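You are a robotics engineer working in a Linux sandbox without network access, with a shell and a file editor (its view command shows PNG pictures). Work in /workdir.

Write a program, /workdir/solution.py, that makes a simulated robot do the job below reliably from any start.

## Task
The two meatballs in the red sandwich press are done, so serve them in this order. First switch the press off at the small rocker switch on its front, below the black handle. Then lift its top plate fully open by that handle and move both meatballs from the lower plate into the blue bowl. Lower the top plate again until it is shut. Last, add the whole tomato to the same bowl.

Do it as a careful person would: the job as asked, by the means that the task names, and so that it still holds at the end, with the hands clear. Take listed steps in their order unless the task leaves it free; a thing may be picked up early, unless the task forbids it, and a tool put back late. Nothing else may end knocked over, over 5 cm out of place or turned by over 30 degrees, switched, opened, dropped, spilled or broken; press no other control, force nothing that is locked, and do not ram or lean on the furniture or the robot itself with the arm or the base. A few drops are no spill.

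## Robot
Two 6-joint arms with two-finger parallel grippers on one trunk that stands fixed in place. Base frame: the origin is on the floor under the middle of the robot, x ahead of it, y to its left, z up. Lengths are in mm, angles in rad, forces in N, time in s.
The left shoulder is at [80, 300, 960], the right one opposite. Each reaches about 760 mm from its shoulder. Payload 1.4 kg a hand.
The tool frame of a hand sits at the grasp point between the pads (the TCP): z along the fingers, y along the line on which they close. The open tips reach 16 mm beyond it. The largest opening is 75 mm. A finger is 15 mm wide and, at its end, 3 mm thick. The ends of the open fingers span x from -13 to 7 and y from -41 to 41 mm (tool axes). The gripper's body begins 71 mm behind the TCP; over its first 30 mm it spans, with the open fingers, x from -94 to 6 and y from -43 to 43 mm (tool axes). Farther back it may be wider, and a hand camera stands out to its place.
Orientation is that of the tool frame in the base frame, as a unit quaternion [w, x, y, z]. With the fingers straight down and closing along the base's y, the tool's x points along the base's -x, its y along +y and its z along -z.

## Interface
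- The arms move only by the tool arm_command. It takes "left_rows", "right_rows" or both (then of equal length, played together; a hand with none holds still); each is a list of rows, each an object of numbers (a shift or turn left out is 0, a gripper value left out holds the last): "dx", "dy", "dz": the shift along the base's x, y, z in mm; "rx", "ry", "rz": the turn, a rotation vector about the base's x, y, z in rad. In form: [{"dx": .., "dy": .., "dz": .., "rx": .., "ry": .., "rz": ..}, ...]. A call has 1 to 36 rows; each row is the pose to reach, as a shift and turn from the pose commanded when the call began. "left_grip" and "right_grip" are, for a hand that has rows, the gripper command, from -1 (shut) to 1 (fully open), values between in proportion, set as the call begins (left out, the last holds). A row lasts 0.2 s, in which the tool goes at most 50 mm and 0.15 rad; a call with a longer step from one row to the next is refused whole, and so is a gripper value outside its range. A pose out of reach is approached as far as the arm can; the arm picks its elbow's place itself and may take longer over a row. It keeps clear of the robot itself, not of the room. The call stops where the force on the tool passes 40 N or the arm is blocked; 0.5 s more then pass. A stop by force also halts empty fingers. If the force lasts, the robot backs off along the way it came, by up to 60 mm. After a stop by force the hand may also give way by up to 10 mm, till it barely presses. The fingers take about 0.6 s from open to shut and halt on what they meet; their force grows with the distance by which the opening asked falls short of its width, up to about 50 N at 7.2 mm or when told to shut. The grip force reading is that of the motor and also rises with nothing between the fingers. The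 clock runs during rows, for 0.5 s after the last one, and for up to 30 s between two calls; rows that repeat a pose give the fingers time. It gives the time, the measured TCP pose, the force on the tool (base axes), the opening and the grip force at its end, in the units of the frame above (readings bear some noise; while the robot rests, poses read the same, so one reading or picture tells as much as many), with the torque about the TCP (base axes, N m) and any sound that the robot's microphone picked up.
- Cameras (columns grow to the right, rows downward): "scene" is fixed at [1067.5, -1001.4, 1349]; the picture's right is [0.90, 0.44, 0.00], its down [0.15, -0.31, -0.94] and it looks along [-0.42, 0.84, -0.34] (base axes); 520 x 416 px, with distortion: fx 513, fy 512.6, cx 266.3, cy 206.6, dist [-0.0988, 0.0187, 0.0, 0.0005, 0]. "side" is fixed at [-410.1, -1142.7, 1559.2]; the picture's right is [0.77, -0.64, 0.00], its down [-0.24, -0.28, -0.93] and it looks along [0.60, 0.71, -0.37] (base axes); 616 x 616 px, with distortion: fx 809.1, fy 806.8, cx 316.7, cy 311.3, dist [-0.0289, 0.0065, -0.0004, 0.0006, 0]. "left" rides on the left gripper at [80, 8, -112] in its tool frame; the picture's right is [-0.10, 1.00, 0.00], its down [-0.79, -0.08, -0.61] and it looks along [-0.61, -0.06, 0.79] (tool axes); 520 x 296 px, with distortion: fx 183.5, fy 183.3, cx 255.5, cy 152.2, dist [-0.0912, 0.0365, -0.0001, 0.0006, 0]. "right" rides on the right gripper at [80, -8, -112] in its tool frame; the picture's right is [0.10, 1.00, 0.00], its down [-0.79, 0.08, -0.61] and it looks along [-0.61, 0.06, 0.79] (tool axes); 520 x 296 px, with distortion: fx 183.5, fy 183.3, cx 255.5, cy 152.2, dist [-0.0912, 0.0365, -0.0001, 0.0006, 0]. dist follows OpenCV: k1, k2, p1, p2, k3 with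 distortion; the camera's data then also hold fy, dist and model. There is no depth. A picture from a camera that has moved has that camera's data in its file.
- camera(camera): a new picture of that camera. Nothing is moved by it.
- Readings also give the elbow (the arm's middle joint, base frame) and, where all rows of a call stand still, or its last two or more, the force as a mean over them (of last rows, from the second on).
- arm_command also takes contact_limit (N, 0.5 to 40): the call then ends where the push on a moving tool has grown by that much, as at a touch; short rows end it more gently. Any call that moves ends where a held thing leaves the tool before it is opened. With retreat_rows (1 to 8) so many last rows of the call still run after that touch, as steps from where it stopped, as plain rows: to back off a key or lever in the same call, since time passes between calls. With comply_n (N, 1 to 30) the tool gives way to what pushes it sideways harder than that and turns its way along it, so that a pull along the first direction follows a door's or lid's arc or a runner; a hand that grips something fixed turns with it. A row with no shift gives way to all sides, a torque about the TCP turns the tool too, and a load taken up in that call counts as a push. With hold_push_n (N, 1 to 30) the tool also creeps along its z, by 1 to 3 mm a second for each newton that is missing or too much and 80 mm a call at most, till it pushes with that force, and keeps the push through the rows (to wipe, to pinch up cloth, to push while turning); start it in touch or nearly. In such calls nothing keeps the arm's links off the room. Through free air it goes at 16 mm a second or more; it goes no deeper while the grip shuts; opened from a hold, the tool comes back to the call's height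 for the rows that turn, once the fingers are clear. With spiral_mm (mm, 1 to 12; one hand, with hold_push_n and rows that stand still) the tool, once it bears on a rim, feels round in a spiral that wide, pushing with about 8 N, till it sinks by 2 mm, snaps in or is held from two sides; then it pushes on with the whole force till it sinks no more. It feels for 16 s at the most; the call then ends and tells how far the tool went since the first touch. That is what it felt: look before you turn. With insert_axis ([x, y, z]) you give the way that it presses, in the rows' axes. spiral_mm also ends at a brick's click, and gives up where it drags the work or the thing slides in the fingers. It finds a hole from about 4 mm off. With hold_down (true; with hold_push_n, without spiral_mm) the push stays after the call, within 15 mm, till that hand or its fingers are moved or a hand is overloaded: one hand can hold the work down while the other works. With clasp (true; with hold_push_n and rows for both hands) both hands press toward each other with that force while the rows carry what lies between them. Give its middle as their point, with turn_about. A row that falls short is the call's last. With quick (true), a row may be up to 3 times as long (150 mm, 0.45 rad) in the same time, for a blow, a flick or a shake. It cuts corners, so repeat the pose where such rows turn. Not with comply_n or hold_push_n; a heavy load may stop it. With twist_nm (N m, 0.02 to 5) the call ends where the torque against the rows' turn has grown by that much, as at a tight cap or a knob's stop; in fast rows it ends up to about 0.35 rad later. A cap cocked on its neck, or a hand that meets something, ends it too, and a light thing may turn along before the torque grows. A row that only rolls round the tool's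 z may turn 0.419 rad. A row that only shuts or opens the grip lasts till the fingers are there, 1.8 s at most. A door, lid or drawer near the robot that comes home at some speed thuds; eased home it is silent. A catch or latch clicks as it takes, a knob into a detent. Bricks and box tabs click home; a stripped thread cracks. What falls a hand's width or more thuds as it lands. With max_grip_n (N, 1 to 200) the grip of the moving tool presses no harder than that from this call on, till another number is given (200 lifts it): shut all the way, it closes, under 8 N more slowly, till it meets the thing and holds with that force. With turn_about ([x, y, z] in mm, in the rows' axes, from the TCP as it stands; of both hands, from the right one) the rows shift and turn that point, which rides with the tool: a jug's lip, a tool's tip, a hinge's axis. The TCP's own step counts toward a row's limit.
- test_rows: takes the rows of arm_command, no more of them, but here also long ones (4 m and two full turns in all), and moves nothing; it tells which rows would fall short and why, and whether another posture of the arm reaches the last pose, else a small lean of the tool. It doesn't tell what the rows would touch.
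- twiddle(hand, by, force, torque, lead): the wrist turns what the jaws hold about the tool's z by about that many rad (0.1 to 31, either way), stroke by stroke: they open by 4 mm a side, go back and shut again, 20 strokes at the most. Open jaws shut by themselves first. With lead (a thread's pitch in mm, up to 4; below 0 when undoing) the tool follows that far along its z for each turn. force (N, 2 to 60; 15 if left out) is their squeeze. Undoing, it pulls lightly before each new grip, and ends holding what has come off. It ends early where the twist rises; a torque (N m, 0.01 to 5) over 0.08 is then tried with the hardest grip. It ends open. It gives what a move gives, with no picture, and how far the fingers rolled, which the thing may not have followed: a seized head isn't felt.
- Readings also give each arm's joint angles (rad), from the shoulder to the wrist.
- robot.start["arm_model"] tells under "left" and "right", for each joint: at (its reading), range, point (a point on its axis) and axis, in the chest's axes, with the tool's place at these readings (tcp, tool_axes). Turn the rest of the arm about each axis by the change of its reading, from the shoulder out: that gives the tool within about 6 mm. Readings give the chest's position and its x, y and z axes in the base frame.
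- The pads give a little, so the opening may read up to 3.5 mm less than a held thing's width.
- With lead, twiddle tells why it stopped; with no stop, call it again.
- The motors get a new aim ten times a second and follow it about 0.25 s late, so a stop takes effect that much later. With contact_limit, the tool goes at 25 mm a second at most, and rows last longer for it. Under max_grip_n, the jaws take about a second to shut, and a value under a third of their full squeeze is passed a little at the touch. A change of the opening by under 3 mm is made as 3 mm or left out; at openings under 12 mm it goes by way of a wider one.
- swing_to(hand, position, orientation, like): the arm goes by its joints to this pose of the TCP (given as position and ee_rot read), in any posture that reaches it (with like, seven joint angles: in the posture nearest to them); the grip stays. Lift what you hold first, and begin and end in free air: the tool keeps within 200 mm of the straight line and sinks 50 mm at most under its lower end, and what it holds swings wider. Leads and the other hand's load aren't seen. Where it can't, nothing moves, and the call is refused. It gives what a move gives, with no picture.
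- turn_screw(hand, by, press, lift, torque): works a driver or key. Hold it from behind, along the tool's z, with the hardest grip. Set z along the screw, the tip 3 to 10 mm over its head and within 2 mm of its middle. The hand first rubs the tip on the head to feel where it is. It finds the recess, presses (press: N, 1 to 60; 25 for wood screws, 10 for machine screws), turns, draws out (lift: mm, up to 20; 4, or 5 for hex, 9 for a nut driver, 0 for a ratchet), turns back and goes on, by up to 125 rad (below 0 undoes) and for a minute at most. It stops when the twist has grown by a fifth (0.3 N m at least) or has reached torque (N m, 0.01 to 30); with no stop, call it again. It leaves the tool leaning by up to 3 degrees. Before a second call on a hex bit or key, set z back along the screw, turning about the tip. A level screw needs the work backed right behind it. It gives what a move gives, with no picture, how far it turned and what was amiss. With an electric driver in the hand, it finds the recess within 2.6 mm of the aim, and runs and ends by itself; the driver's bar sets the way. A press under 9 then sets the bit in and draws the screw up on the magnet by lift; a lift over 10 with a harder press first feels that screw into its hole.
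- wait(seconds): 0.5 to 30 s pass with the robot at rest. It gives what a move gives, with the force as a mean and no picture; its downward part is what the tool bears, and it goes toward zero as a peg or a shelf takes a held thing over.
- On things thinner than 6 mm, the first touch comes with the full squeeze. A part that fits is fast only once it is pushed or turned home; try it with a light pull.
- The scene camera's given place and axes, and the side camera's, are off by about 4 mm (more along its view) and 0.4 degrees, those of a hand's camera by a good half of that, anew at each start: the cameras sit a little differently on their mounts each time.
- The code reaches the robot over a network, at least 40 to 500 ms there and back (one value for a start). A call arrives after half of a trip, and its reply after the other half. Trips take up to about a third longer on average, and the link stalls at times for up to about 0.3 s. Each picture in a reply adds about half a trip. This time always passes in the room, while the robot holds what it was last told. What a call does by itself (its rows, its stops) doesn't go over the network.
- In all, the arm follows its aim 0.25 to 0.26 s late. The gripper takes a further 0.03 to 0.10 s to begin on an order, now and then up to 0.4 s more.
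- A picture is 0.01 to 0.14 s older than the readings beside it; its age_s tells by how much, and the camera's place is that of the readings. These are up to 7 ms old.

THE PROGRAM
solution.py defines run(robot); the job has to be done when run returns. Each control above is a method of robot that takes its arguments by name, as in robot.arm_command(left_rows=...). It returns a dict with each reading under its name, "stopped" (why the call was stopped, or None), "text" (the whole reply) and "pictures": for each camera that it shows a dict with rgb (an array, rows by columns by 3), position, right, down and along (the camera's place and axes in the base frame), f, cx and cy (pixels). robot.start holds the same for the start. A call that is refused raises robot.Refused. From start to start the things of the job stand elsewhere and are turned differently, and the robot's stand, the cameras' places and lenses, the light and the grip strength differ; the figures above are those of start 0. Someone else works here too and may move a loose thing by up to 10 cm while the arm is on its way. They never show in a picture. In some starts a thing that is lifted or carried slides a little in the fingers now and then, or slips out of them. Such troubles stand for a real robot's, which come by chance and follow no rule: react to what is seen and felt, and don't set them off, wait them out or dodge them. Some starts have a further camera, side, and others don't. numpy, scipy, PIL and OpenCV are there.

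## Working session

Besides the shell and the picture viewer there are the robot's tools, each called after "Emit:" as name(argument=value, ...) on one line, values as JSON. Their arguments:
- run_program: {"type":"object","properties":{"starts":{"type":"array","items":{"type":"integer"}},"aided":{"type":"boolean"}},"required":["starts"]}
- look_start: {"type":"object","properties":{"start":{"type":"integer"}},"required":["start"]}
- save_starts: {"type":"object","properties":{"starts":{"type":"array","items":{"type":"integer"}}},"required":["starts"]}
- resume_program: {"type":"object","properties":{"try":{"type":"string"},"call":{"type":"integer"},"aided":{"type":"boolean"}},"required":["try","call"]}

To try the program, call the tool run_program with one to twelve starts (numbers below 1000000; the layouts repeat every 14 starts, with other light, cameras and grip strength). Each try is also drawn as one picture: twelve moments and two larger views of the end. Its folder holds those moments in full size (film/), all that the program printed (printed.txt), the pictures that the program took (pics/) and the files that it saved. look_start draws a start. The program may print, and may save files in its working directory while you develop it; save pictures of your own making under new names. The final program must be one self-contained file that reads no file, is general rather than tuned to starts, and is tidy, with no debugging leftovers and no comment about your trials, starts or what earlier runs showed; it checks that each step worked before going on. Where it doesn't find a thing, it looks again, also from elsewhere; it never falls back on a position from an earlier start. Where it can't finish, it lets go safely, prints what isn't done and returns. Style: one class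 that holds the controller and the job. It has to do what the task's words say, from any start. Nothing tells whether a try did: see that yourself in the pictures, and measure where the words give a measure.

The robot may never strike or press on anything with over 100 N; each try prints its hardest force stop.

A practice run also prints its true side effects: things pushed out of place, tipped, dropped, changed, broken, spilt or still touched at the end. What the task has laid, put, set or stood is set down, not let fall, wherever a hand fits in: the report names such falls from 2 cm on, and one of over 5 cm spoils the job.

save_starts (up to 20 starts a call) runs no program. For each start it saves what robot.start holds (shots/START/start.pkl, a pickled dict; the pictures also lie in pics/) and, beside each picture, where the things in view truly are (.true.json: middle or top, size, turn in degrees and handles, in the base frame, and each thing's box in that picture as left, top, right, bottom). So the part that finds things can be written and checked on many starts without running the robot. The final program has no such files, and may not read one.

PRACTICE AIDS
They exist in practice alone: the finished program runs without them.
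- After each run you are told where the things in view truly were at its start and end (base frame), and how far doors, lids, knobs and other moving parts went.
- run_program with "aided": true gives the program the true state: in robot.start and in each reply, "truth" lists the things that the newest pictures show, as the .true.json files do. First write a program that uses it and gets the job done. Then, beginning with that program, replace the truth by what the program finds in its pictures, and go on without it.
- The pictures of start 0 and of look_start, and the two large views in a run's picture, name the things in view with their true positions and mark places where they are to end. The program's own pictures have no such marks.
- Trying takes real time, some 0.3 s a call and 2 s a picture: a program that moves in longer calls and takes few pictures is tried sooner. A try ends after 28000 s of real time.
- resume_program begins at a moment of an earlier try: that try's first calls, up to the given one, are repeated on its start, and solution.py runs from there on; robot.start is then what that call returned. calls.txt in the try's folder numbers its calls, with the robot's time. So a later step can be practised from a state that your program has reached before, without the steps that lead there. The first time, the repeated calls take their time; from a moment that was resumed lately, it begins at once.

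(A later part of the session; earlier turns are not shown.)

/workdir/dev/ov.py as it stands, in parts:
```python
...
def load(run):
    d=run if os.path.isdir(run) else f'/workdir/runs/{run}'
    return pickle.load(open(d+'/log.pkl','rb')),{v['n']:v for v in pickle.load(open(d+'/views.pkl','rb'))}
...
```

Emit:
run_program(starts=[200,201,202,203,204,205,206,207,208,209,210,211])

```text
start 200: the program ran to its end; ended at 280 s after 192 calls; force stops 0; side effects: none; picture: runs/034_start200/film.png
truly, at the start (base frame, mm): sandwich press switch middle [530.0, 2.0, 767.0], turned to 7.0 degrees (shut -7.0, open 7.0); sandwich press plate middle [564.0, 160.0, 851.0], turned to 7.4 degrees (shut 0.0, open 100.0); meatball middle [559.0, 64.0, 815.0], turned -28.0 degrees; blue rice bowl middle [588.0, -133.0, 768.0], turned 130.0 degrees; meatball middle [506.0, 136.0, 815.0], turned -168.0 degrees; tomato middle [366.0, -194.0, 766.0], turned 28.0 degrees; sandwich press middle [579.0, 171.0, 774.0], turned -55.0 degrees; sandwich press cord middle [707.0, 331.0, 775.0]; sandwich press plug middle [800.0, 350.0, 754.0], turned -90.0 degrees
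truly, at the end (base frame, mm): sandwich press plate middle [561.0, 157.0, 833.0], turned to -0.0 degrees (shut 0.0, open 100.0); meatball middle [572.0, -139.0, 762.0], turned -43.0 degrees; blue rice bowl middle [588.0, -133.0, 768.0], turned 130.0 degrees; meatball middle [601.0, -123.0, 761.0], turned -179.0 degrees; tomato middle [599.0, -145.0, 798.0], turned 39.0 degrees; sandwich press middle [579.0, 171.0, 774.0], turned -55.0 degrees; sandwich press cord middle [707.0, 331.0, 775.0]
truly, parts that move: sandwich press switch turns from -7 (shut) to 7 (open) degrees: 7 at the start, -7 to 7 on the way, -7 at the end; sandwich press plate turns from 0 (shut) to 100 (open) degrees: 7.4 at the start, -0 to 100 on the way, -0 at the end
The meatballs and the tomato are in the bowl; the press is off and shut.

start 201: the program ran to its end; ended at 338 s after 201 calls; force stops 0; side effects: none; picture: runs/034_start201/film.png
truly, at the start (base frame, mm): sandwich press switch middle [530.0, 2.0, 767.0], turned to 7.0 degrees (shut -7.0, open 7.0); sandwich press plate middle [564.0, 160.0, 853.0], turned to 8.2 degrees (shut 0.0, open 100.0); meatball middle [571.0, 51.0, 815.0], turned 142.0 degrees; blue rice bowl middle [597.0, -164.0, 768.0], turned 101.0 degrees; meatball middle [514.0, 158.0, 815.0], turned 55.0 degrees; tomato middle [424.0, -104.0, 766.0], turned -14.0 degrees; sandwich press middle [579.0, 171.0, 774.0], turned -55.0 degrees; sandwich press cord middle [707.0, 331.0, 775.0]; sandwich press plug middle [800.0, 350.0, 754.0], turned -90.0 degrees
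truly, at the end (base frame, mm): sandwich press switch middle [530.0, 2.0, 768.0], turned to -7.0 degrees (shut -7.0, open 7.0); sandwich press plate middle [561.0, 157.0, 833.0], turned to -0.0 degrees (shut 0.0, open 100.0); meatball middle [613.0, -164.0, 761.0], turned 112.0 degrees; blue rice bowl middle [595.0, -165.0, 768.0], turned 100.0 degrees; meatball middle [577.0, -164.0, 761.0], turned 10.0 degrees; tomato middle [593.0, -166.0, 803.0], turned -20.0 degrees; sandwich press middle [580.0, 171.0, 774.0], turned -55.0 degrees; sandwich press cord middle [707.0, 331.0, 775.0]
truly, parts that move: sandwich press switch turns from -7 (shut) to 7 (open) degrees: 7 at the start, -7 to 7 on the way, -7 at the end; sandwich press plate turns from 0 (shut) to 100 (open) degrees: 8.2 at the start, -0 to 100 on the way, -0 at the end
The meatballs and the tomato are in the bowl; the press is off and shut.

start 202: the program ran to its end; ended at 307 s after 195 calls; force stops 0; side effects: none; picture: runs/034_start202/film.png
truly, at the start (base frame, mm): sandwich press switch middle [530.0, -48.0, 767.0], turned to 7.0 degrees (shut -7.0, open 7.0); sandwich press plate middle [564.0, 110.0, 852.0], turned to 7.8 degrees (shut 0.0, open 100.0); meatball middle [560.0, 13.0, 815.0], turned -151.0 degrees; blue rice bowl middle [641.0, -169.0, 768.0], turned 133.0 degrees; meatball middle [470.0, 155.0, 815.0], turned 131.0 degrees; tomato middle [497.0, -248.0, 766.0], turned 7.0 degrees; sandwich press middle [579.0, 121.0, 774.0], turned -55.0 degrees; sandwich press cord middle [707.0, 281.0, 775.0]; sandwich press plug middle [800.0, 300.0, 754.0], turned -90.0 degrees
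truly, at the end (base frame, mm): sandwich press switch middle [530.0, -48.0, 768.0], turned to -7.0 degrees (shut -7.0, open 7.0); sandwich press plate middle [561.0, 107.0, 833.0], turned to -0.0 degrees (shut 0.0, open 100.0); meatball middle [656.0, -175.0, 761.0], turned -168.0 degrees; blue rice bowl middle [640.0, -170.0, 768.0], turned 132.0 degrees; meatball middle [622.0, -173.0, 762.0], turned 55.0 degrees; tomato middle [647.0, -155.0, 799.0], turned 13.0 degrees; sandwich press middle [580.0, 121.0, 774.0], turned -55.0 degrees; sandwich press cord middle [707.0, 281.0, 775.0]
truly, parts that move: sandwich press switch turns from -7 (shut) to 7 (open) degrees: 7 at the start, -7 to 7 on the way, -7 at the end; sandwich press plate turns from 0 (shut) to 100 (open) degrees: 7.8 at the start, -0 to 100 on the way, -0 at the end
The meatballs and the tomato are in the bowl; the press is off and shut.

start 203: the program ran to its end; ended at 401 s after 197 calls; force stops 0; side effects: none; picture: runs/034_start203/film.png
truly, at the start (base frame, mm): sandwich press switch middle [580.0, -48.0, 767.0], turned to 7.0 degrees (shut -7.0, open 7.0); sandwich press plate middle [614.0, 110.0, 852.0], turned to 7.9 degrees (shut 0.0, open 100.0); meatball middle [582.0, 28.0, 815.0], turned 28.0 degrees; blue rice bowl middle [735.0, -181.0, 768.0], turned -106.0 degrees; meatball middle [523.0, 156.0, 815.0], turned 37.0 degrees; tomato middle [547.0, -218.0, 766.0], turned -4.0 degrees; sandwich press middle [629.0, 121.0, 774.0], turned -55.0 degrees; sandwich press cord middle [757.0, 281.0, 775.0]
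truly, at the end (base frame, mm): sandwich press switch middle [580.0, -48.0, 768.0], turned to -7.0 degrees (shut -7.0, open 7.0); sandwich press plate middle [610.0, 107.0, 833.0], turned to -0.0 degrees (shut 0.0, open 100.0); meatball middle [729.0, -197.0, 760.0], turned -68.0 degrees; blue rice bowl middle [737.0, -180.0, 768.0], turned -107.0 degrees; meatball middle [753.0, -172.0, 762.0], turned 14.0 degrees; tomato middle [722.0, -172.0, 800.0], turned 11.0 degrees
truly, parts that move: sandwich press switch turns from -7 (shut) to 7 (open) degrees: 7 at the start, -7 to 7 on the way, -7 at the end; sandwich press plate turns from 0 (shut) to 100 (open) degrees: 7.9 at the start, -0 to 100 on the way, -0 at the end
The meatballs and the tomato are in the bowl; the press is off and shut.

start 204: the program ran to its end; ended at 329 s after 208 calls; force stops 0; side effects: none; picture: runs/034_start204/film.png
truly, at the start (base frame, mm): sandwich press switch middle [580.0, 2.0, 767.0], turned to 7.0 degrees (shut -7.0, open 7.0); sandwich press plate middle [614.0, 160.0, 852.0], turned to 8.0 degrees (shut 0.0, open 100.0); meatball middle [619.0, 38.0, 815.0], turned -40.0 degrees; blue rice bowl middle [753.0, -168.0, 768.0], turned 130.0 degrees; meatball middle [537.0, 191.0, 815.0], turned -160.0 degrees; tomato middle [552.0, -96.0, 766.0], turned 95.0 degrees; sandwich press middle [629.0, 171.0, 774.0], turned -55.0 degrees; sandwich press cord middle [757.0, 331.0, 775.0]
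truly, at the end (base frame, mm): sandwich press switch middle [580.0, 2.0, 768.0], turned to -7.0 degrees (shut -7.0, open 7.0); sandwich press plate middle [610.0, 157.0, 833.0], turned to -0.0 degrees (shut 0.0, open 100.0); blue rice bowl middle [753.0, -168.0, 768.0], turned 129.0 degrees; meatball middle [768.0, -158.0, 761.0], turned 165.0 degrees; tomato middle [746.0, -154.0, 797.0], turned 117.0 degrees; sandwich press middle [629.0, 171.0, 774.0], turned -55.0 degrees
truly, parts that move: sandwich press switch turns from -7 (shut) to 7 (open) degrees: 7 at the start, -7 to 7 on the way, -7 at the end; sandwich press plate turns from 0 (shut) to 100 (open) degrees: 8 at the start, -0 to 100 on the way, -0 at the end
The meatballs and the tomato are in the bowl; the press is off and shut.

start 205: the program ran to its end; ended at 344 s after 205 calls; force stops 0; side effects: meatball was let fall 3 cm into its place; picture: runs/034_start205/film.png
truly, at the start (base frame, mm): sandwich press switch middle [580.0, -48.0, 767.0], turned to 7.0 degrees (shut -7.0, open 7.0); sandwich press plate middle [614.0, 110.0, 853.0], turned to 8.5 degrees (shut 0.0, open 100.0); meatball middle [582.0, 94.0, 815.0], turned -128.0 degrees; blue rice bowl middle [752.0, -162.0, 768.0], turned 81.0 degrees; meatball middle [497.0, 152.0, 815.0], turned -90.0 degrees; tomato middle [581.0, -199.0, 766.0], turned 29.0 degrees; sandwich press middle [629.0, 121.0, 774.0], turned -55.0 degrees; sandwich press cord middle [757.0, 281.0, 775.0]
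truly, at the end (base frame, mm): sandwich press switch middle [580.0, -48.0, 768.0], turned to -7.0 degrees (shut -7.0, open 7.0); sandwich press plate middle [611.0, 107.0, 833.0], turned to -0.0 degrees (shut 0.0, open 100.0); meatball middle [769.0, -169.0, 761.0], turned -143.0 degrees; blue rice bowl middle [752.0, -162.0, 768.0], turned 80.0 degrees; meatball middle [736.0, -165.0, 759.0], turned -177.0 degrees; tomato middle [759.0, -149.0, 798.0], turned 53.0 degrees
truly, parts that move: sandwich press switch turns from -7 (shut) to 7 (open) degrees: 7 at the start, -7 to 7 on the way, -7 at the end; sandwich press plate turns from 0 (shut) to 100 (open) degrees: 8.5 at the start, -0 to 100 on the way, -0 at the end
The meatballs and the tomato are in the bowl; the press is off and shut.

start 206: the program ran to its end; ended at 298 s after 198 calls; force stops 0; side effects: none; picture: runs/034_start206/film.png
truly, at the start (base frame, mm): sandwich press switch middle [530.0, 2.0, 767.0], turned to 7.0 degrees (shut -7.0, open 7.0); sandwich press plate middle [564.0, 159.0, 850.0], turned to 7.0 degrees (shut 0.0, open 100.0); meatball middle [542.0, 57.0, 815.0], turned -13.0 degrees; blue rice bowl middle [673.0, -156.0, 768.0], turned 155.0 degrees; meatball middle [493.0, 139.0, 815.0], turned 107.0 degrees; tomato middle [546.0, -168.0, 766.0], turned -169.0 degrees; sandwich press middle [579.0, 171.0, 774.0], turned -55.0 degrees; sandwich press cord middle [707.0, 331.0, 775.0]; sandwich press plug middle [800.0, 350.0, 754.0], turned -90.0 degrees
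truly, at the end (base frame, mm): sandwich press switch middle [530.0, 2.0, 768.0], turned to -7.0 degrees (shut -7.0, open 7.0); sandwich press plate middle [561.0, 157.0, 833.0], turned to -0.0 degrees (shut 0.0, open 100.0); meatball middle [678.0, -139.0, 761.0], turned -41.0 degrees; blue rice bowl middle [670.0, -156.0, 768.0], turned 152.0 degrees; tomato middle [682.0, -166.0, 795.0], turned -170.0 degrees; sandwich press middle [579.0, 171.0, 774.0], turned -55.0 degrees; sandwich press cord middle [707.0, 331.0, 775.0]
truly, parts that move: sandwich press switch turns from -7 (shut) to 7 (open) degrees: 7 at the start, -7 to 7 on the way, -7 at the end; sandwich press plate turns from 0 (shut) to 100 (open) degrees: 7 at the start, -0 to 100 on the way, -0 at the end
The meatballs and the tomato are in the bowl; the press is off and shut.

start 207: the program ran to its end; ended at 309 s after 198 calls; force stops 0; side effects: none; picture: runs/034_start207/film.png
truly, at the start (base frame, mm): sandwich press switch middle [580.0, -48.0, 767.0], turned to 7.0 degrees (shut -7.0, open 7.0); sandwich press plate middle [614.0, 110.0, 853.0], turned to 8.4 degrees (shut 0.0, open 100.0); meatball middle [627.0, 2.0, 815.0], turned -92.0 degrees; blue rice bowl middle [670.0, -226.0, 768.0], turned -70.0 degrees; meatball middle [606.0, 57.0, 815.0], turned 29.0 degrees; tomato middle [486.0, -134.0, 766.0], turned 160.0 degrees; sandwich press middle [629.0, 121.0, 774.0], turned -55.0 degrees; sandwich press cord middle [757.0, 281.0, 775.0]
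truly, at the end (base frame, mm): sandwich press switch middle [580.0, -48.0, 768.0], turned to -7.0 degrees (shut -7.0, open 7.0); sandwich press plate middle [610.0, 107.0, 833.0], turned to -0.0 degrees (shut 0.0, open 100.0); meatball middle [683.0, -227.0, 761.0], turned -109.0 degrees; blue rice bowl middle [668.0, -227.0, 768.0], turned -73.0 degrees; tomato middle [671.0, -228.0, 803.0], turned 150.0 degrees
truly, parts that move: sandwich press switch turns from -7 (shut) to 7 (open) degrees: 7 at the start, -7 to 7 on the way, -7 at the end; sandwich press plate turns from 0 (shut) to 100 (open) degrees: 8.4 at the start, -0 to 100 on the way, -0 at the end
The meatballs and the tomato are in the bowl; the press is off and shut.

start 208: the program ran to its end; ended at 334 s after 200 calls; force stops 0; side effects: meatball was let fall 3 cm into its place; picture: runs/034_start208/film.png
truly, at the start (base frame, mm): sandwich press switch middle [580.0, 2.0, 767.0], turned to 7.0 degrees (shut -7.0, open 7.0); sandwich press plate middle [614.0, 160.0, 853.0], turned to 8.3 degrees (shut 0.0, open 100.0); meatball middle [611.0, 79.0, 815.0], turned -119.0 degrees; blue rice bowl middle [766.0, -128.0, 768.0], turned 16.0 degrees; meatball middle [563.0, 164.0, 815.0], turned 39.0 degrees; tomato middle [524.0, -116.0, 766.0], turned -89.0 degrees; sandwich press middle [629.0, 171.0, 774.0], turned -55.0 degrees; sandwich press cord middle [757.0, 331.0, 775.0]
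truly, at the end (base frame, mm): sandwich press switch middle [581.0, 2.0, 768.0], turned to -7.0 degrees (shut -7.0, open 7.0); sandwich press plate middle [611.0, 157.0, 833.0], turned to -0.0 degrees (shut 0.0, open 100.0); meatball middle [784.0, -122.0, 761.0], turned -173.0 degrees; blue rice bowl middle [766.0, -128.0, 768.0], turned 15.0 degrees; meatball middle [756.0, -142.0, 760.0], turned 5.0 degrees; tomato middle [770.0, -129.0, 805.0], turned -86.0 degrees; sandwich press middle [630.0, 171.0, 774.0], turned -55.0 degrees
truly, parts that move: sandwich press switch turns from -7 (shut) to 7 (open) degrees: 7 at the start, -7 to 7 on the way, -7 at the end; sandwich press plate turns from 0 (shut) to 100 (open) degrees: 8.3 at the start, -0 to 100 on the way, -0 at the end
The meatballs and the tomato are in the bowl; the press is off and shut.

start 209: the program ran to its end; ended at 352 s after 199 calls; force stops 0; side effects: meatball was let fall 3 cm into its place; picture: runs/034_start209/film.png
truly, at the start (base frame, mm): sandwich press switch middle [580.0, -48.0, 767.0], turned to 7.0 degrees (shut -7.0, open 7.0); sandwich press plate middle [614.0, 110.0, 853.0], turned to 8.2 degrees (shut 0.0, open 100.0); meatball middle [593.0, 10.0, 815.0], turned 132.0 degrees; blue rice bowl middle [775.0, -200.0, 768.0], turned 178.0 degrees; meatball middle [563.0, 109.0, 815.0], turned 43.0 degrees; tomato middle [504.0, -192.0, 766.0], turned 62.0 degrees; sandwich press middle [629.0, 121.0, 774.0], turned -55.0 degrees; sandwich press cord middle [757.0, 281.0, 775.0]
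truly, at the end (base frame, mm): sandwich press switch middle [580.0, -48.0, 768.0], turned to -7.0 degrees (shut -7.0, open 7.0); sandwich press plate middle [611.0, 107.0, 833.0], turned to -0.0 degrees (shut 0.0, open 100.0); meatball middle [760.0, -194.0, 759.0], turned 101.0 degrees; blue rice bowl middle [775.0, -201.0, 768.0], turned 177.0 degrees; meatball middle [783.0, -217.0, 761.0], turned -53.0 degrees; tomato middle [786.0, -189.0, 802.0], turned 82.0 degrees
truly, parts that move: sandwich press switch turns from -7 (shut) to 7 (open) degrees: 7 at the start, -7 to 7 on the way, -7 at the end; sandwich press plate turns from 0 (shut) to 100 (open) degrees: 8.2 at the start, -0 to 100 on the way, -0 at the end
The meatballs and the tomato are in the bowl; the press is off and shut.

start 210: the program ran to its end; ended at 320 s after 219 calls; force stops 0; side effects: meatball was let fall 3 cm into its place; picture: runs/034_start210/film.png
truly, at the start (base frame, mm): sandwich press switch middle [580.0, 2.0, 767.0], turned to 7.0 degrees (shut -7.0, open 7.0); sandwich press plate middle [614.0, 160.0, 851.0], turned to 7.4 degrees (shut 0.0, open 100.0); meatball middle [617.0, 51.0, 815.0], turned 79.0 degrees; blue rice bowl middle [768.0, -121.0, 768.0], turned 94.0 degrees; meatball middle [562.0, 111.0, 815.0], turned -88.0 degrees; tomato middle [504.0, -86.0, 766.0], turned 19.0 degrees; sandwich press middle [629.0, 171.0, 774.0], turned -55.0 degrees; sandwich press cord middle [757.0, 331.0, 775.0]
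truly, at the end (base frame, mm): sandwich press switch middle [580.0, 2.0, 768.0], turned to -7.0 degrees (shut -7.0, open 7.0); sandwich press plate middle [610.0, 157.0, 833.0], turned to -0.0 degrees (shut 0.0, open 100.0); meatball middle [784.0, -126.0, 760.0], turned 49.0 degrees; blue rice bowl middle [768.0, -121.0, 768.0], turned 93.0 degrees; meatball middle [750.0, -125.0, 761.0], turned -127.0 degrees; tomato middle [777.0, -108.0, 798.0], turned 1.0 degrees; sandwich press middle [629.0, 171.0, 774.0], turned -55.0 degrees
truly, parts that move: sandwich press switch turns from -7 (shut) to 7 (open) degrees: 7 at the start, -7 to 7 on the way, -7 at the end; sandwich press plate turns from 0 (shut) to 100 (open) degrees: 7.4 at the start, -0 to 100 on the way, -0 at the end
The meatballs and the tomato are in the bowl; the press is off and shut.

start 211: the program ran to its end; ended at 332 s after 203 calls; force stops 0; side effects: meatball was let fall 3 cm into its place; picture: runs/034_start211/film.png
truly, at the start (base frame, mm): sandwich press switch middle [580.0, -48.0, 767.0], turned to 7.0 degrees (shut -7.0, open 7.0); sandwich press plate middle [614.0, 110.0, 854.0], turned to 8.6 degrees (shut 0.0, open 100.0); meatball middle [645.0, 6.0, 815.0], turned 73.0 degrees; blue rice bowl middle [779.0, -182.0, 768.0], turned -90.0 degrees; meatball middle [546.0, 136.0, 815.0], turned -87.0 degrees; tomato middle [526.0, -210.0, 766.0], turned -122.0 degrees; sandwich press middle [629.0, 121.0, 774.0], turned -55.0 degrees; sandwich press cord middle [757.0, 281.0, 775.0]
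truly, at the end (base frame, mm): sandwich press switch middle [580.0, -48.0, 768.0], turned to -7.0 degrees (shut -7.0, open 7.0); sandwich press plate middle [611.0, 107.0, 833.0], turned to -0.0 degrees (shut 0.0, open 100.0); meatball middle [797.0, -185.0, 760.0], turned 54.0 degrees; blue rice bowl middle [779.0, -182.0, 768.0], turned -90.0 degrees; meatball middle [761.0, -182.0, 760.0], turned -114.0 degrees; tomato middle [788.0, -180.0, 801.0], turned -118.0 degrees
truly, parts that move: sandwich press switch turns from -7 (shut) to 7 (open) degrees: 7 at the start, -7 to 7 on the way, -7 at the end; sandwich press plate turns from 0 (shut) to 100 (open) degrees: 8.6 at the start, -0 to 100 on the way, -0 at the end
The meatballs and the tomato are in the bowl; the press is off and shut.
```

```bash
cd /workdir/runs; ls 034_start204 034_start204/film; ls 034_start204/pics | tail -8; tail -60 034_start204/calls.txt | cut -c1-140 | head -30; grep -l "left the tool\|out of reach" 034*/calls.txt
```

```text
034_start204:
calls.txt
film
film.png
pics
printed.txt
solution.py

034_start204/film:
00_0s.png
01_23s.png
02_59s.png
03_76s.png
04_91s.png
05_110s.png
06_152s.png
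07_186s.png
08_237s.png
09_252s.png
10_299s.png
11_329s.png
219_right.json
219_right.png
222_right.json
222_right.png
228_right.json
228_right.png
231_right.json
231_right.png
149 229.1 s camera
150 230.8 s arm_command
151 232.2 s arm_command
152 234.2 s arm_command
153 237.2 s arm_command
154 237.3 s camera
155 240.9 s arm_command
156 241.0 s camera
157 244.5 s arm_command
158 244.6 s camera
159 247.3 s arm_command
160 247.4 s camera
161 252.0 s arm_command
162 252.1 s camera
163 254.4 s arm_command
164 256.4 s arm_command
165 257.9 s arm_command
166 258.0 s camera
167 263.0 s arm_command
168 263.1 s camera
169 266.4 s arm_command
170 271.4 s arm_command
171 271.5 s camera
172 274.2 s arm_command
173 274.3 s camera
174 278.3 s arm_command
175 282.9 s arm_command
176 283.0 s camera
177 283.2 s camera
178 283.5 s camera
```

```bash
cd /workdir/dev; cat > check.py <<'EOF'
# check.py run : for each try, the bowl in the last hand picture before the tomato is added, and the end
import sys,glob,json,cv2,numpy as np,os
sys.path.insert(0,'/workdir')
from job import project
tiles=[]
for d in sorted(glob.glob(f'/workdir/runs/{sys.argv[1]}_*')):
    end=cv2.imread(sorted(glob.glob(d+'/film/*'))[-1]); best=[]
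    fs=sorted(glob.glob(d+'/pics/*_right.png'))
    for f in fs[-16:]:
        im=cv2.imread(f).astype(int); b,g,r=np.moveaxis(im,-1,0)
        blue=((b-r>0.2*b+8)&(b>g)).astype(np.uint8)
        n,lab,st,c=cv2.connectedComponentsWithStats(cv2.morphologyEx(blue,cv2.MORPH_CLOSE,np.ones((5,5))))
        if n<2: continue
        k=1+st[1:,4].argmax(); m=json.load(open(f[:-3]+'json'))
        best.append((f,st[k],c[k]))
    # the picture taken from above the bowl after the lid was shut
    cand=[x for x in best if x[1][4]>300][:4]
    f,st,c=max(cand,key=lambda x:x[1][4])
    im=cv2.imread(f); s=max(st[2],st[3])*0.75
    M=np.array([[100/s,0,100-c[0]*100/s],[0,100/s,100-c[1]*100/s]]); t=cv2.warpAffine((255*(im/255.)**0.7).astype(np.uint8),M,(200,200),flags=cv2.INTER_CUBIC)
    cv2.putText(t,d.split('start')[1]+' #'+os.path.basename(f)[:3],(3,16),0,.55,(0,255,255),2)
    tiles.append(np.hstack([t,cv2.resize(end[150:400,200:480] if end.shape[0]>400 else end,(224,200))]))
while len(tiles)%4: tiles.append(tiles[0]*0)
cv2.imwrite('/workdir/v/check.png',np.vstack([np.hstack(tiles[i:i+4]) for i in range(0,len(tiles),4)]))
EOF
python check.py 034
```

```text
(no output)
```

View /workdir/v/check.png

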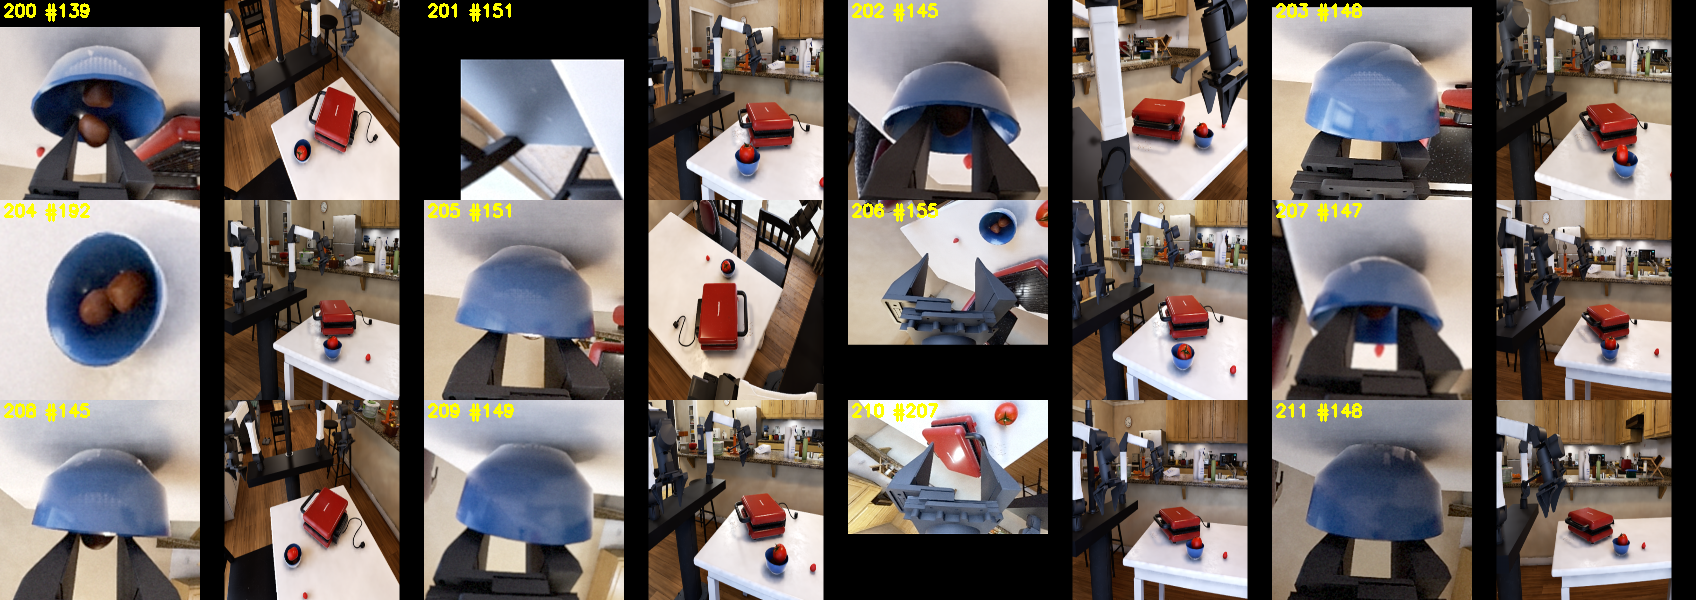

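```bash
cd /workdir/dev; cat > check2.py <<'EOF'
# check2.py run start... : the right hand's first picture after the lid was shut (it looks into the bowl)
import sys,glob,cv2,numpy as np,os
tiles=[]
for s in sys.argv[2:]:
    d=f'/workdir/runs/{sys.argv[1]}_start{s}'
    fs=sorted(glob.glob(d+'/pics/*.png'),key=lambda f:int(os.path.basename(f).split('_')[0]))
    last=max(i for i,f in enumerate(fs) if f.endswith('left.png'))
    f=[f for f in fs[last:] if f.endswith('right.png')][0]
    im=(255*(cv2.imread(f)/255.)**0.7).astype(np.uint8)[::-1,::-1].copy()
    cv2.putText(im,f'{s} #'+os.path.basename(f)[:3],(3,18),0,.6,(0,255,255),2); tiles.append(im)
while len(tiles)%3: tiles.append(tiles[0]*0)
cv2.imwrite('/workdir/v/check.png',np.vstack([np.hstack(tiles[i:i+3]) for i in range(0,len(tiles),3)]))
EOF
python check2.py 034 204 206 207
```

```text
(no output)
```

View /workdir/v/check.png

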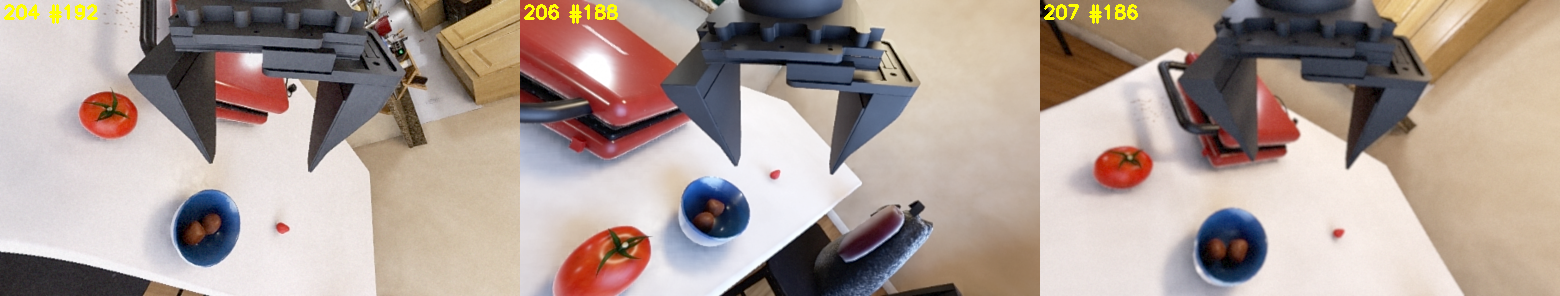

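Emit:
run_program(starts=[212,213,1000,2001,3002,4003,5004,6005,7010,8011,9011,10012])

```text
start 212: the program ran to its end; ended at 348 s after 209 calls; force stops 0; side effects: none; picture: runs/035_start212/film.png
truly, at the start (base frame, mm): sandwich press switch middle [480.0, 2.0, 767.0], turned to 7.0 degrees (shut -7.0, open 7.0); sandwich press plate middle [514.0, 159.0, 850.0], turned to 7.0 degrees (shut 0.0, open 100.0); meatball middle [520.0, 29.0, 815.0], turned -64.0 degrees; blue rice bowl middle [693.0, -144.0, 768.0], turned 107.0 degrees; meatball middle [465.0, 103.0, 815.0], turned 24.0 degrees; tomato middle [404.0, -74.0, 766.0], turned -90.0 degrees; sandwich press middle [529.0, 171.0, 774.0], turned -55.0 degrees; sandwich press cord middle [657.0, 331.0, 775.0]
truly, at the end (base frame, mm): sandwich press switch middle [481.0, 2.0, 768.0], turned to -7.0 degrees (shut -7.0, open 7.0); sandwich press plate middle [511.0, 157.0, 833.0], turned to -0.0 degrees (shut 0.0, open 100.0); blue rice bowl middle [694.0, -142.0, 768.0], turned 109.0 degrees; meatball middle [697.0, -126.0, 761.0], turned 70.0 degrees; tomato middle [708.0, -145.0, 797.0], turned -144.0 degrees; sandwich press middle [530.0, 171.0, 774.0], turned -55.0 degrees; sandwich press cord middle [657.0, 331.0, 775.0]
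truly, parts that move: sandwich press switch turns from -7 (shut) to 7 (open) degrees: 7 at the start, -7 to 7 on the way, -7 at the end; sandwich press plate turns from 0 (shut) to 100 (open) degrees: 7 at the start, -0 to 100 on the way, -0 at the end
The meatballs and the tomato are in the bowl; the press is off and shut.

start 213: the program ran to its end; ended at 324 s after 194 calls; force stops 0; side effects: none; picture: runs/035_start213/film.png
truly, at the start (base frame, mm): sandwich press switch middle [530.0, 2.0, 767.0], turned to 7.0 degrees (shut -7.0, open 7.0); sandwich press plate middle [564.0, 160.0, 853.0], turned to 8.2 degrees (shut 0.0, open 100.0); meatball middle [553.0, 104.0, 815.0], turned -58.0 degrees; blue rice bowl middle [617.0, -130.0, 768.0], turned -160.0 degrees; tomato middle [367.0, -199.0, 766.0], turned 144.0 degrees; sandwich press middle [579.0, 171.0, 774.0], turned -55.0 degrees; sandwich press cord middle [707.0, 331.0, 775.0]; sandwich press plug middle [800.0, 350.0, 754.0], turned -90.0 degrees
truly, at the end (base frame, mm): sandwich press switch middle [530.0, 2.0, 768.0], turned to -7.0 degrees (shut -7.0, open 7.0); sandwich press plate middle [561.0, 157.0, 833.0], turned to -0.0 degrees (shut 0.0, open 100.0); meatball middle [604.0, -133.0, 761.0], turned -92.0 degrees; blue rice bowl middle [621.0, -129.0, 768.0], turned -160.0 degrees; meatball middle [629.0, -113.0, 759.0], turned 34.0 degrees; tomato middle [636.0, -135.0, 796.0], turned 129.0 degrees; sandwich press middle [580.0, 171.0, 774.0], turned -55.0 degrees; sandwich press cord middle [707.0, 331.0, 775.0]
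truly, parts that move: sandwich press switch turns from -7 (shut) to 7 (open) degrees: 7 at the start, -7 to 7 on the way, -7 at the end; sandwich press plate turns from 0 (shut) to 100 (open) degrees: 8.2 at the start, -0 to 100 on the way, -0 at the end
The meatballs and the tomato are in the bowl; the press is off and shut.

start 1000: the program ran to its end; ended at 300 s after 206 calls; force stops 0; side effects: none; picture: runs/035_start1000/film.png
truly, at the start (base frame, mm): sandwich press switch middle [530.0, -48.0, 767.0], turned to 7.0 degrees (shut -7.0, open 7.0); sandwich press plate middle [564.0, 110.0, 852.0], turned to 7.8 degrees (shut 0.0, open 100.0); meatball middle [560.0, 13.0, 815.0], turned -151.0 degrees; blue rice bowl middle [641.0, -169.0, 768.0], turned 133.0 degrees; tomato middle [497.0, -248.0, 766.0], turned 7.0 degrees; sandwich press middle [579.0, 121.0, 774.0], turned -55.0 degrees; sandwich press cord middle [707.0, 281.0, 775.0]; sandwich press plug middle [800.0, 300.0, 754.0], turned -90.0 degrees
truly, at the end (base frame, mm): sandwich press switch middle [530.0, -48.0, 768.0], turned to -7.0 degrees (shut -7.0, open 7.0); sandwich press plate middle [560.0, 107.0, 833.0], turned to -0.0 degrees (shut 0.0, open 100.0); meatball middle [645.0, -185.0, 761.0], turned -174.0 degrees; blue rice bowl middle [639.0, -169.0, 768.0], turned 135.0 degrees; meatball middle [625.0, -156.0, 761.0], turned 46.0 degrees; tomato middle [654.0, -163.0, 798.0], turned 3.0 degrees; sandwich press middle [579.0, 121.0, 774.0], turned -55.0 degrees; sandwich press cord middle [707.0, 281.0, 775.0]
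truly, parts that move: sandwich press switch turns from -7 (shut) to 7 (open) degrees: 7 at the start, -7 to 7 on the way, -7 at the end; sandwich press plate turns from 0 (shut) to 100 (open) degrees: 7.8 at the start, -0 to 100 on the way, -0 at the end
The meatballs and the tomato are in the bowl; the press is off and shut.

start 2001: the program ran to its end; ended at 382 s after 204 calls; force stops 0; side effects: meatball was let fall 3 cm into its place; picture: runs/035_start2001/film.png
truly, at the start (base frame, mm): sandwich press switch middle [580.0, -48.0, 767.0], turned to 7.0 degrees (shut -7.0, open 7.0); sandwich press plate middle [614.0, 110.0, 853.0], turned to 8.2 degrees (shut 0.0, open 100.0); meatball middle [593.0, 10.0, 815.0], turned 132.0 degrees; blue rice bowl middle [775.0, -200.0, 768.0], turned 178.0 degrees; meatball middle [563.0, 109.0, 815.0], turned 43.0 degrees; tomato middle [504.0, -192.0, 766.0], turned 62.0 degrees; sandwich press middle [629.0, 121.0, 774.0], turned -55.0 degrees; sandwich press cord middle [757.0, 281.0, 775.0]
truly, at the end (base frame, mm): sandwich press switch middle [580.0, -48.0, 768.0], turned to -7.0 degrees (shut -7.0, open 7.0); sandwich press plate middle [610.0, 107.0, 833.0], turned to -0.0 degrees (shut 0.0, open 100.0); meatball middle [773.0, -182.0, 760.0], turned 110.0 degrees; blue rice bowl middle [775.0, -201.0, 768.0], turned 175.0 degrees; meatball middle [790.0, -210.0, 761.0], turned 2.0 degrees; tomato middle [762.0, -211.0, 794.0], turned 63.0 degrees
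truly, parts that move: sandwich press switch turns from -7 (shut) to 7 (open) degrees: 7 at the start, -7 to 7 on the way, -7 at the end; sandwich press plate turns from 0 (shut) to 100 (open) degrees: 8.2 at the start, -0 to 100 on the way, -0 at the end
The meatballs and the tomato are in the bowl; the press is off and shut.

start 3002: the program ran to its end; ended at 302 s after 201 calls; force stops 0; side effects: none; picture: runs/035_start3002/film.png
truly, at the start (base frame, mm): sandwich press switch middle [530.0, -48.0, 767.0], turned to 7.0 degrees (shut -7.0, open 7.0); sandwich press plate middle [564.0, 110.0, 852.0], turned to 7.8 degrees (shut 0.0, open 100.0); meatball middle [560.0, 13.0, 815.0], turned -151.0 degrees; blue rice bowl middle [641.0, -169.0, 768.0], turned 133.0 degrees; tomato middle [497.0, -248.0, 766.0], turned 7.0 degrees; sandwich press middle [579.0, 121.0, 774.0], turned -55.0 degrees; sandwich press cord middle [707.0, 281.0, 775.0]; sandwich press plug middle [800.0, 300.0, 754.0], turned -90.0 degrees
truly, at the end (base frame, mm): sandwich press switch middle [530.0, -48.0, 768.0], turned to -7.0 degrees (shut -7.0, open 7.0); sandwich press plate middle [561.0, 107.0, 833.0], turned to -0.0 degrees (shut 0.0, open 100.0); meatball middle [655.0, -162.0, 761.0], turned 164.0 degrees; blue rice bowl middle [639.0, -170.0, 768.0], turned 130.0 degrees; meatball middle [620.0, -168.0, 761.0], turned 85.0 degrees; tomato middle [647.0, -184.0, 797.0], turned 6.0 degrees; sandwich press middle [579.0, 121.0, 774.0], turned -55.0 degrees; sandwich press cord middle [707.0, 281.0, 775.0]
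truly, parts that move: sandwich press switch turns from -7 (shut) to 7 (open) degrees: 7 at the start, -7 to 7 on the way, -7 at the end; sandwich press plate turns from 0 (shut) to 100 (open) degrees: 7.8 at the start, -0 to 100 on the way, -0 at the end
The meatballs and the tomato are in the bowl; the press is off and shut.

start 4003: the program ran to its end; ended at 353 s after 212 calls; force stops 0; side effects: meatball was let fall 2 cm into its place; picture: runs/035_start4003/film.png
truly, at the start (base frame, mm): sandwich press switch middle [580.0, -48.0, 767.0], turned to 7.0 degrees (shut -7.0, open 7.0); sandwich press plate middle [614.0, 110.0, 853.0], turned to 8.2 degrees (shut 0.0, open 100.0); meatball middle [593.0, 10.0, 815.0], turned 132.0 degrees; blue rice bowl middle [775.0, -200.0, 768.0], turned 178.0 degrees; meatball middle [563.0, 109.0, 815.0], turned 43.0 degrees; tomato middle [504.0, -192.0, 766.0], turned 62.0 degrees; sandwich press middle [629.0, 121.0, 774.0], turned -55.0 degrees; sandwich press cord middle [757.0, 281.0, 775.0]
truly, at the end (base frame, mm): sandwich press switch middle [580.0, -48.0, 768.0], turned to -7.0 degrees (shut -7.0, open 7.0); sandwich press plate middle [610.0, 107.0, 833.0], turned to -0.0 degrees (shut 0.0, open 100.0); meatball middle [778.0, -183.0, 759.0], turned 76.0 degrees; blue rice bowl middle [775.0, -200.0, 768.0], turned 179.0 degrees; tomato middle [789.0, -205.0, 799.0], turned 50.0 degrees
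truly, parts that move: sandwich press switch turns from -7 (shut) to 7 (open) degrees: 7 at the start, -7 to 7 on the way, -7 at the end; sandwich press plate turns from 0 (shut) to 100 (open) degrees: 8.2 at the start, -0 to 100 on the way, -0 at the end
The meatballs and the tomato are in the bowl; the press is off and shut.

start 5004: the program ran to its end; ended at 342 s after 202 calls; force stops 0; side effects: none; picture: runs/035_start5004/film.png
truly, at the start (base frame, mm): sandwich press switch middle [530.0, -48.0, 767.0], turned to 7.0 degrees (shut -7.0, open 7.0); sandwich press plate middle [564.0, 110.0, 852.0], turned to 7.8 degrees (shut 0.0, open 100.0); meatball middle [560.0, 13.0, 815.0], turned -151.0 degrees; blue rice bowl middle [641.0, -169.0, 768.0], turned 133.0 degrees; tomato middle [497.0, -248.0, 766.0], turned 7.0 degrees; sandwich press middle [579.0, 121.0, 774.0], turned -55.0 degrees; sandwich press cord middle [707.0, 281.0, 775.0]; sandwich press plug middle [800.0, 300.0, 754.0], turned -90.0 degrees
truly, at the end (base frame, mm): sandwich press switch middle [530.0, -48.0, 768.0], turned to -7.0 degrees (shut -7.0, open 7.0); sandwich press plate middle [561.0, 107.0, 833.0], turned to -0.0 degrees (shut 0.0, open 100.0); meatball middle [655.0, -159.0, 761.0], turned -160.0 degrees; blue rice bowl middle [641.0, -169.0, 768.0], turned 132.0 degrees; meatball middle [634.0, -183.0, 760.0], turned 98.0 degrees; tomato middle [627.0, -162.0, 798.0], turned -11.0 degrees; sandwich press middle [580.0, 121.0, 774.0], turned -55.0 degrees; sandwich press cord middle [707.0, 281.0, 775.0]
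truly, parts that move: sandwich press switch turns from -7 (shut) to 7 (open) degrees: 7 at the start, -7 to 7 on the way, -7 at the end; sandwich press plate turns from 0 (shut) to 100 (open) degrees: 7.8 at the start, -0 to 100 on the way, -0 at the end
The meatballs and the tomato are in the bowl; the press is off and shut.

start 6005: the program ran to its end; ended at 422 s after 266 calls; force stops 0; side effects: meatball was let fall 3 cm into its place; picture: runs/035_start6005/film.png
truly, at the start (base frame, mm): sandwich press switch middle [580.0, -48.0, 767.0], turned to 7.0 degrees (shut -7.0, open 7.0); sandwich press plate middle [614.0, 110.0, 853.0], turned to 8.2 degrees (shut 0.0, open 100.0); meatball middle [593.0, 10.0, 815.0], turned 132.0 degrees; blue rice bowl middle [775.0, -200.0, 768.0], turned 178.0 degrees; meatball middle [563.0, 109.0, 815.0], turned 43.0 degrees; tomato middle [504.0, -192.0, 766.0], turned 62.0 degrees; sandwich press middle [629.0, 121.0, 774.0], turned -55.0 degrees; sandwich press cord middle [757.0, 281.0, 775.0]
truly, at the end (base frame, mm): sandwich press switch middle [580.0, -48.0, 768.0], turned to -7.0 degrees (shut -7.0, open 7.0); sandwich press plate middle [611.0, 107.0, 833.0], turned to -0.0 degrees (shut 0.0, open 100.0); meatball middle [777.0, -184.0, 759.0], turned -170.0 degrees; blue rice bowl middle [774.0, -202.0, 768.0], turned 179.0 degrees; meatball middle [778.0, -219.0, 760.0], turned -45.0 degrees; tomato middle [757.0, -202.0, 795.0], turned 56.0 degrees
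truly, parts that move: sandwich press switch turns from -7 (shut) to 7 (open) degrees: 7 at the start, -7 to 7 on the way, -7 at the end; sandwich press plate turns from 0 (shut) to 100 (open) degrees: 8.2 at the start, -0 to 100 on the way, -0 at the end
The meatballs and the tomato are in the bowl; the press is off and shut.

start 7010: the program ran to its end; ended at 327 s after 205 calls; force stops 0; side effects: none; picture: runs/035_start7010/film.png
truly, at the start (base frame, mm): sandwich press switch middle [530.0, 2.0, 767.0], turned to 7.0 degrees (shut -7.0, open 7.0); sandwich press plate middle [564.0, 159.0, 850.0], turned to 7.0 degrees (shut 0.0, open 100.0); meatball middle [542.0, 57.0, 815.0], turned -13.0 degrees; blue rice bowl middle [673.0, -156.0, 768.0], turned 155.0 degrees; meatball middle [493.0, 139.0, 815.0], turned 107.0 degrees; tomato middle [546.0, -168.0, 766.0], turned -169.0 degrees; sandwich press middle [579.0, 171.0, 774.0], turned -55.0 degrees; sandwich press cord middle [707.0, 331.0, 775.0]; sandwich press plug middle [800.0, 350.0, 754.0], turned -90.0 degrees
truly, at the end (base frame, mm): sandwich press switch middle [530.0, 2.0, 768.0], turned to -7.0 degrees (shut -7.0, open 7.0); sandwich press plate middle [560.0, 157.0, 833.0], turned to -0.0 degrees (shut 0.0, open 100.0); meatball middle [695.0, -152.0, 761.0], turned -40.0 degrees; blue rice bowl middle [677.0, -157.0, 768.0], turned 150.0 degrees; meatball middle [660.0, -162.0, 760.0], turned 105.0 degrees; tomato middle [673.0, -139.0, 798.0], turned -167.0 degrees; sandwich press middle [579.0, 171.0, 774.0], turned -55.0 degrees; sandwich press cord middle [707.0, 331.0, 775.0]
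truly, parts that move: sandwich press switch turns from -7 (shut) to 7 (open) degrees: 7 at the start, -7 to 7 on the way, -7 at the end; sandwich press plate turns from 0 (shut) to 100 (open) degrees: 7 at the start, -0 to 100 on the way, -0 at the end
The meatballs and the tomato are in the bowl; the press is off and shut.

start 8011: the program ran to its end; ended at 350 s after 196 calls; force stops 0; side effects: none; picture: runs/035_start8011/film.png
truly, at the start (base frame, mm): sandwich press switch middle [530.0, 2.0, 767.0], turned to 7.0 degrees (shut -7.0, open 7.0); sandwich press plate middle [564.0, 160.0, 853.0], turned to 8.2 degrees (shut 0.0, open 100.0); meatball middle [553.0, 104.0, 815.0], turned -58.0 degrees; blue rice bowl middle [617.0, -130.0, 768.0], turned -160.0 degrees; meatball middle [465.0, 205.0, 815.0], turned 52.0 degrees; tomato middle [367.0, -199.0, 766.0], turned 144.0 degrees; sandwich press middle [579.0, 171.0, 774.0], turned -55.0 degrees; sandwich press cord middle [707.0, 331.0, 775.0]; sandwich press plug middle [800.0, 350.0, 754.0], turned -90.0 degrees
truly, at the end (base frame, mm): sandwich press switch middle [530.0, 2.0, 768.0], turned to -7.0 degrees (shut -7.0, open 7.0); sandwich press plate middle [560.0, 157.0, 833.0], turned to -0.0 degrees (shut 0.0, open 100.0); meatball middle [599.0, -121.0, 761.0], turned -69.0 degrees; blue rice bowl middle [616.0, -129.0, 768.0], turned -159.0 degrees; meatball middle [633.0, -122.0, 761.0], turned 25.0 degrees; tomato middle [609.0, -144.0, 796.0], turned 142.0 degrees; sandwich press middle [579.0, 171.0, 774.0], turned -55.0 degrees; sandwich press cord middle [707.0, 331.0, 775.0]
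truly, parts that move: sandwich press switch turns from -7 (shut) to 7 (open) degrees: 7 at the start, -7 to 7 on the way, -7 at the end; sandwich press plate turns from 0 (shut) to 100 (open) degrees: 8.2 at the start, -0 to 100 on the way, -0 at the end
The meatballs and the tomato are in the bowl; the press is off and shut.

start 9011: the program ran to its end; ended at 366 s after 207 calls; force stops 0; side effects: none; picture: runs/035_start9011/film.png
truly, at the start (base frame, mm): sandwich press switch middle [580.0, -48.0, 767.0], turned to 7.0 degrees (shut -7.0, open 7.0); sandwich press plate middle [614.0, 110.0, 853.0], turned to 8.5 degrees (shut 0.0, open 100.0); meatball middle [582.0, 94.0, 815.0], turned -128.0 degrees; blue rice bowl middle [752.0, -162.0, 768.0], turned 81.0 degrees; meatball middle [497.0, 152.0, 815.0], turned -90.0 degrees; tomato middle [581.0, -199.0, 766.0], turned 29.0 degrees; sandwich press middle [629.0, 121.0, 774.0], turned -55.0 degrees; sandwich press cord middle [757.0, 281.0, 775.0]
truly, at the end (base frame, mm): sandwich press switch middle [580.0, -48.0, 768.0], turned to -7.0 degrees (shut -7.0, open 7.0); sandwich press plate middle [611.0, 108.0, 833.0], turned to -0.0 degrees (shut 0.0, open 100.0); meatball middle [771.0, -164.0, 762.0], turned -142.0 degrees; blue rice bowl middle [752.0, -162.0, 768.0], turned 81.0 degrees; meatball middle [735.0, -159.0, 760.0], turned -77.0 degrees; tomato middle [758.0, -177.0, 800.0], turned 20.0 degrees
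truly, parts that move: sandwich press switch turns from -7 (shut) to 7 (open) degrees: 7 at the start, -7 to 7 on the way, -7 at the end; sandwich press plate turns from 0 (shut) to 100 (open) degrees: 8.5 at the start, -0 to 100 on the way, -0 at the end
The meatballs and the tomato are in the bowl; the press is off and shut.

start 10012: the program ran to its end; ended at 429 s after 227 calls; force stops 0; side effects: meatball was let fall 2 cm into its place; picture: runs/035_start10012/film.png
truly, at the start (base frame, mm): sandwich press switch middle [480.0, 2.0, 767.0], turned to 7.0 degrees (shut -7.0, open 7.0); sandwich press plate middle [514.0, 159.0, 850.0], turned to 7.0 degrees (shut 0.0, open 100.0); meatball middle [520.0, 29.0, 815.0], turned -64.0 degrees; blue rice bowl middle [693.0, -144.0, 768.0], turned 107.0 degrees; meatball middle [465.0, 103.0, 815.0], turned 24.0 degrees; tomato middle [404.0, -74.0, 766.0], turned -90.0 degrees; sandwich press middle [529.0, 171.0, 774.0], turned -55.0 degrees; sandwich press cord middle [657.0, 331.0, 775.0]
truly, at the end (base frame, mm): sandwich press switch middle [481.0, 2.0, 768.0], turned to -7.0 degrees (shut -7.0, open 7.0); sandwich press plate middle [511.0, 158.0, 833.0], turned to -0.0 degrees (shut 0.0, open 100.0); blue rice bowl middle [693.0, -143.0, 768.0], turned 109.0 degrees; meatball middle [706.0, -132.0, 761.0], turned 29.0 degrees; tomato middle [694.0, -141.0, 802.0], turned -116.0 degrees; sandwich press middle [530.0, 171.0, 774.0], turned -55.0 degrees; sandwich press cord middle [657.0, 331.0, 775.0]
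truly, parts that move: sandwich press switch turns from -7 (shut) to 7 (open) degrees: 7 at the start, -7 to 7 on the way, -7 at the end; sandwich press plate turns from 0 (shut) to 100 (open) degrees: 7 at the start, -0 to 100 on the way, -0 at the end
The meatballs and the tomato are in the bowl; the press is off and shut.
```

```bash
cd /workdir/dev; python check2.py 035 212 4003 10012 6005; cd ../runs; for s in 6005 10012; do echo $s; ls 035_start$s/pics/*.png | xargs -n1 basename | sort -n | sed 's/.png//; s/right/R/; s/left/L/; s/scene/sc/; s/side/sd/; s/_//' | tr '\n' ' '; echo; done; echo 210; ls 034_start210/pics/*.png | xargs -n1 basename | sort -n | sed 's/.png//; s/right/R/; s/left/L/; s/scene/sc/; s/side/sd/; s/_//' | tr '\n' ' '
```

```text
6005
000L 000R 000sc 000sd 001sc 002sc 003sd 005R 008R 010R 014sc 015sd 016R 018R 020R 023R 058sc 059R 063sc 064sd 065R 067R 069R 072R 098sc 099R 103L 107L 109L 115sc 117sc 119sc 121sc 123sc 125sc 127sc 129sc 131sc 133sc 136R 140sc 141sd 142R 144R 147R 151R 154R 158R 160sc 161sd 162R 165R 168R 172R 178R 180R 184sc 185sd 186R 188R 190R 193R 197R 204sc 205sd 206R 208R 211R 214R 221R 225L 228L 230L 236sc 238sc 240sc 242sc 244sc 248sc 250L 253R 255R 259sc 260sd 261R 263R 265R 267R 269R 273R 276sc 277sd 278R 280R 282R 285R 288R 294R 296R 
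10012
000L 000R 000sc 000sd 001sc 002sc 003sd 005R 008R 010R 015sc 016sd 017R 019R 022R 024R 036sc 037R 039R 044L 048L 050L 057sc 059sc 061sc 063sc 065sc 067sc 069sc 071sc 073sc 075sc 077sc 079sc 083R 087sc 088sd 090R 094R 097R 101R 106R 108sc 109sd 110R 112R 115R 119R 124R 126sc 127sd 128R 130R 132R 135R 143R 145R 149sc 150sd 152R 155R 157R 160R 163R 170sc 171sd 172R 174R 176R 178R 185R 189L 192L 194L 200sc 202sc 204sc 206sc 208sc 212sc 214L 217R 220R 223sc 224sd 225R 227R 229R 231R 233R 237R 240sc 241sd 242R 244R 246R 248R 252R 254R 
210
000L 000R 000sc 000sd 001sc 002sc 003sd 005R 008R 010R 015sc 016sd 017R 019R 021R 023R 049sc 050R 052R 056L 060L 062L 068sc 070sc 072sc 074sc 076sc 078sc 080sc 082sc 084sc 086sc 089R 093sc 094sd 095R 097R 099R 101R 105R 108sc 109sd 110R 112R 115R 119R 125R 127R 131sc 132sd 133R 135R 137R 140R 144R 152sc 153sd 154R 156R 159R 162R 166R 173R 176L 180L 182L 187sc 189sc 191sc 193sc 195sc 199sc 201L 204R 207R 210sc 211sd 212R 214R 216R 218R 220R 223R 226sc 227sd 228R 230R 233R 236R 241R 243R 
```

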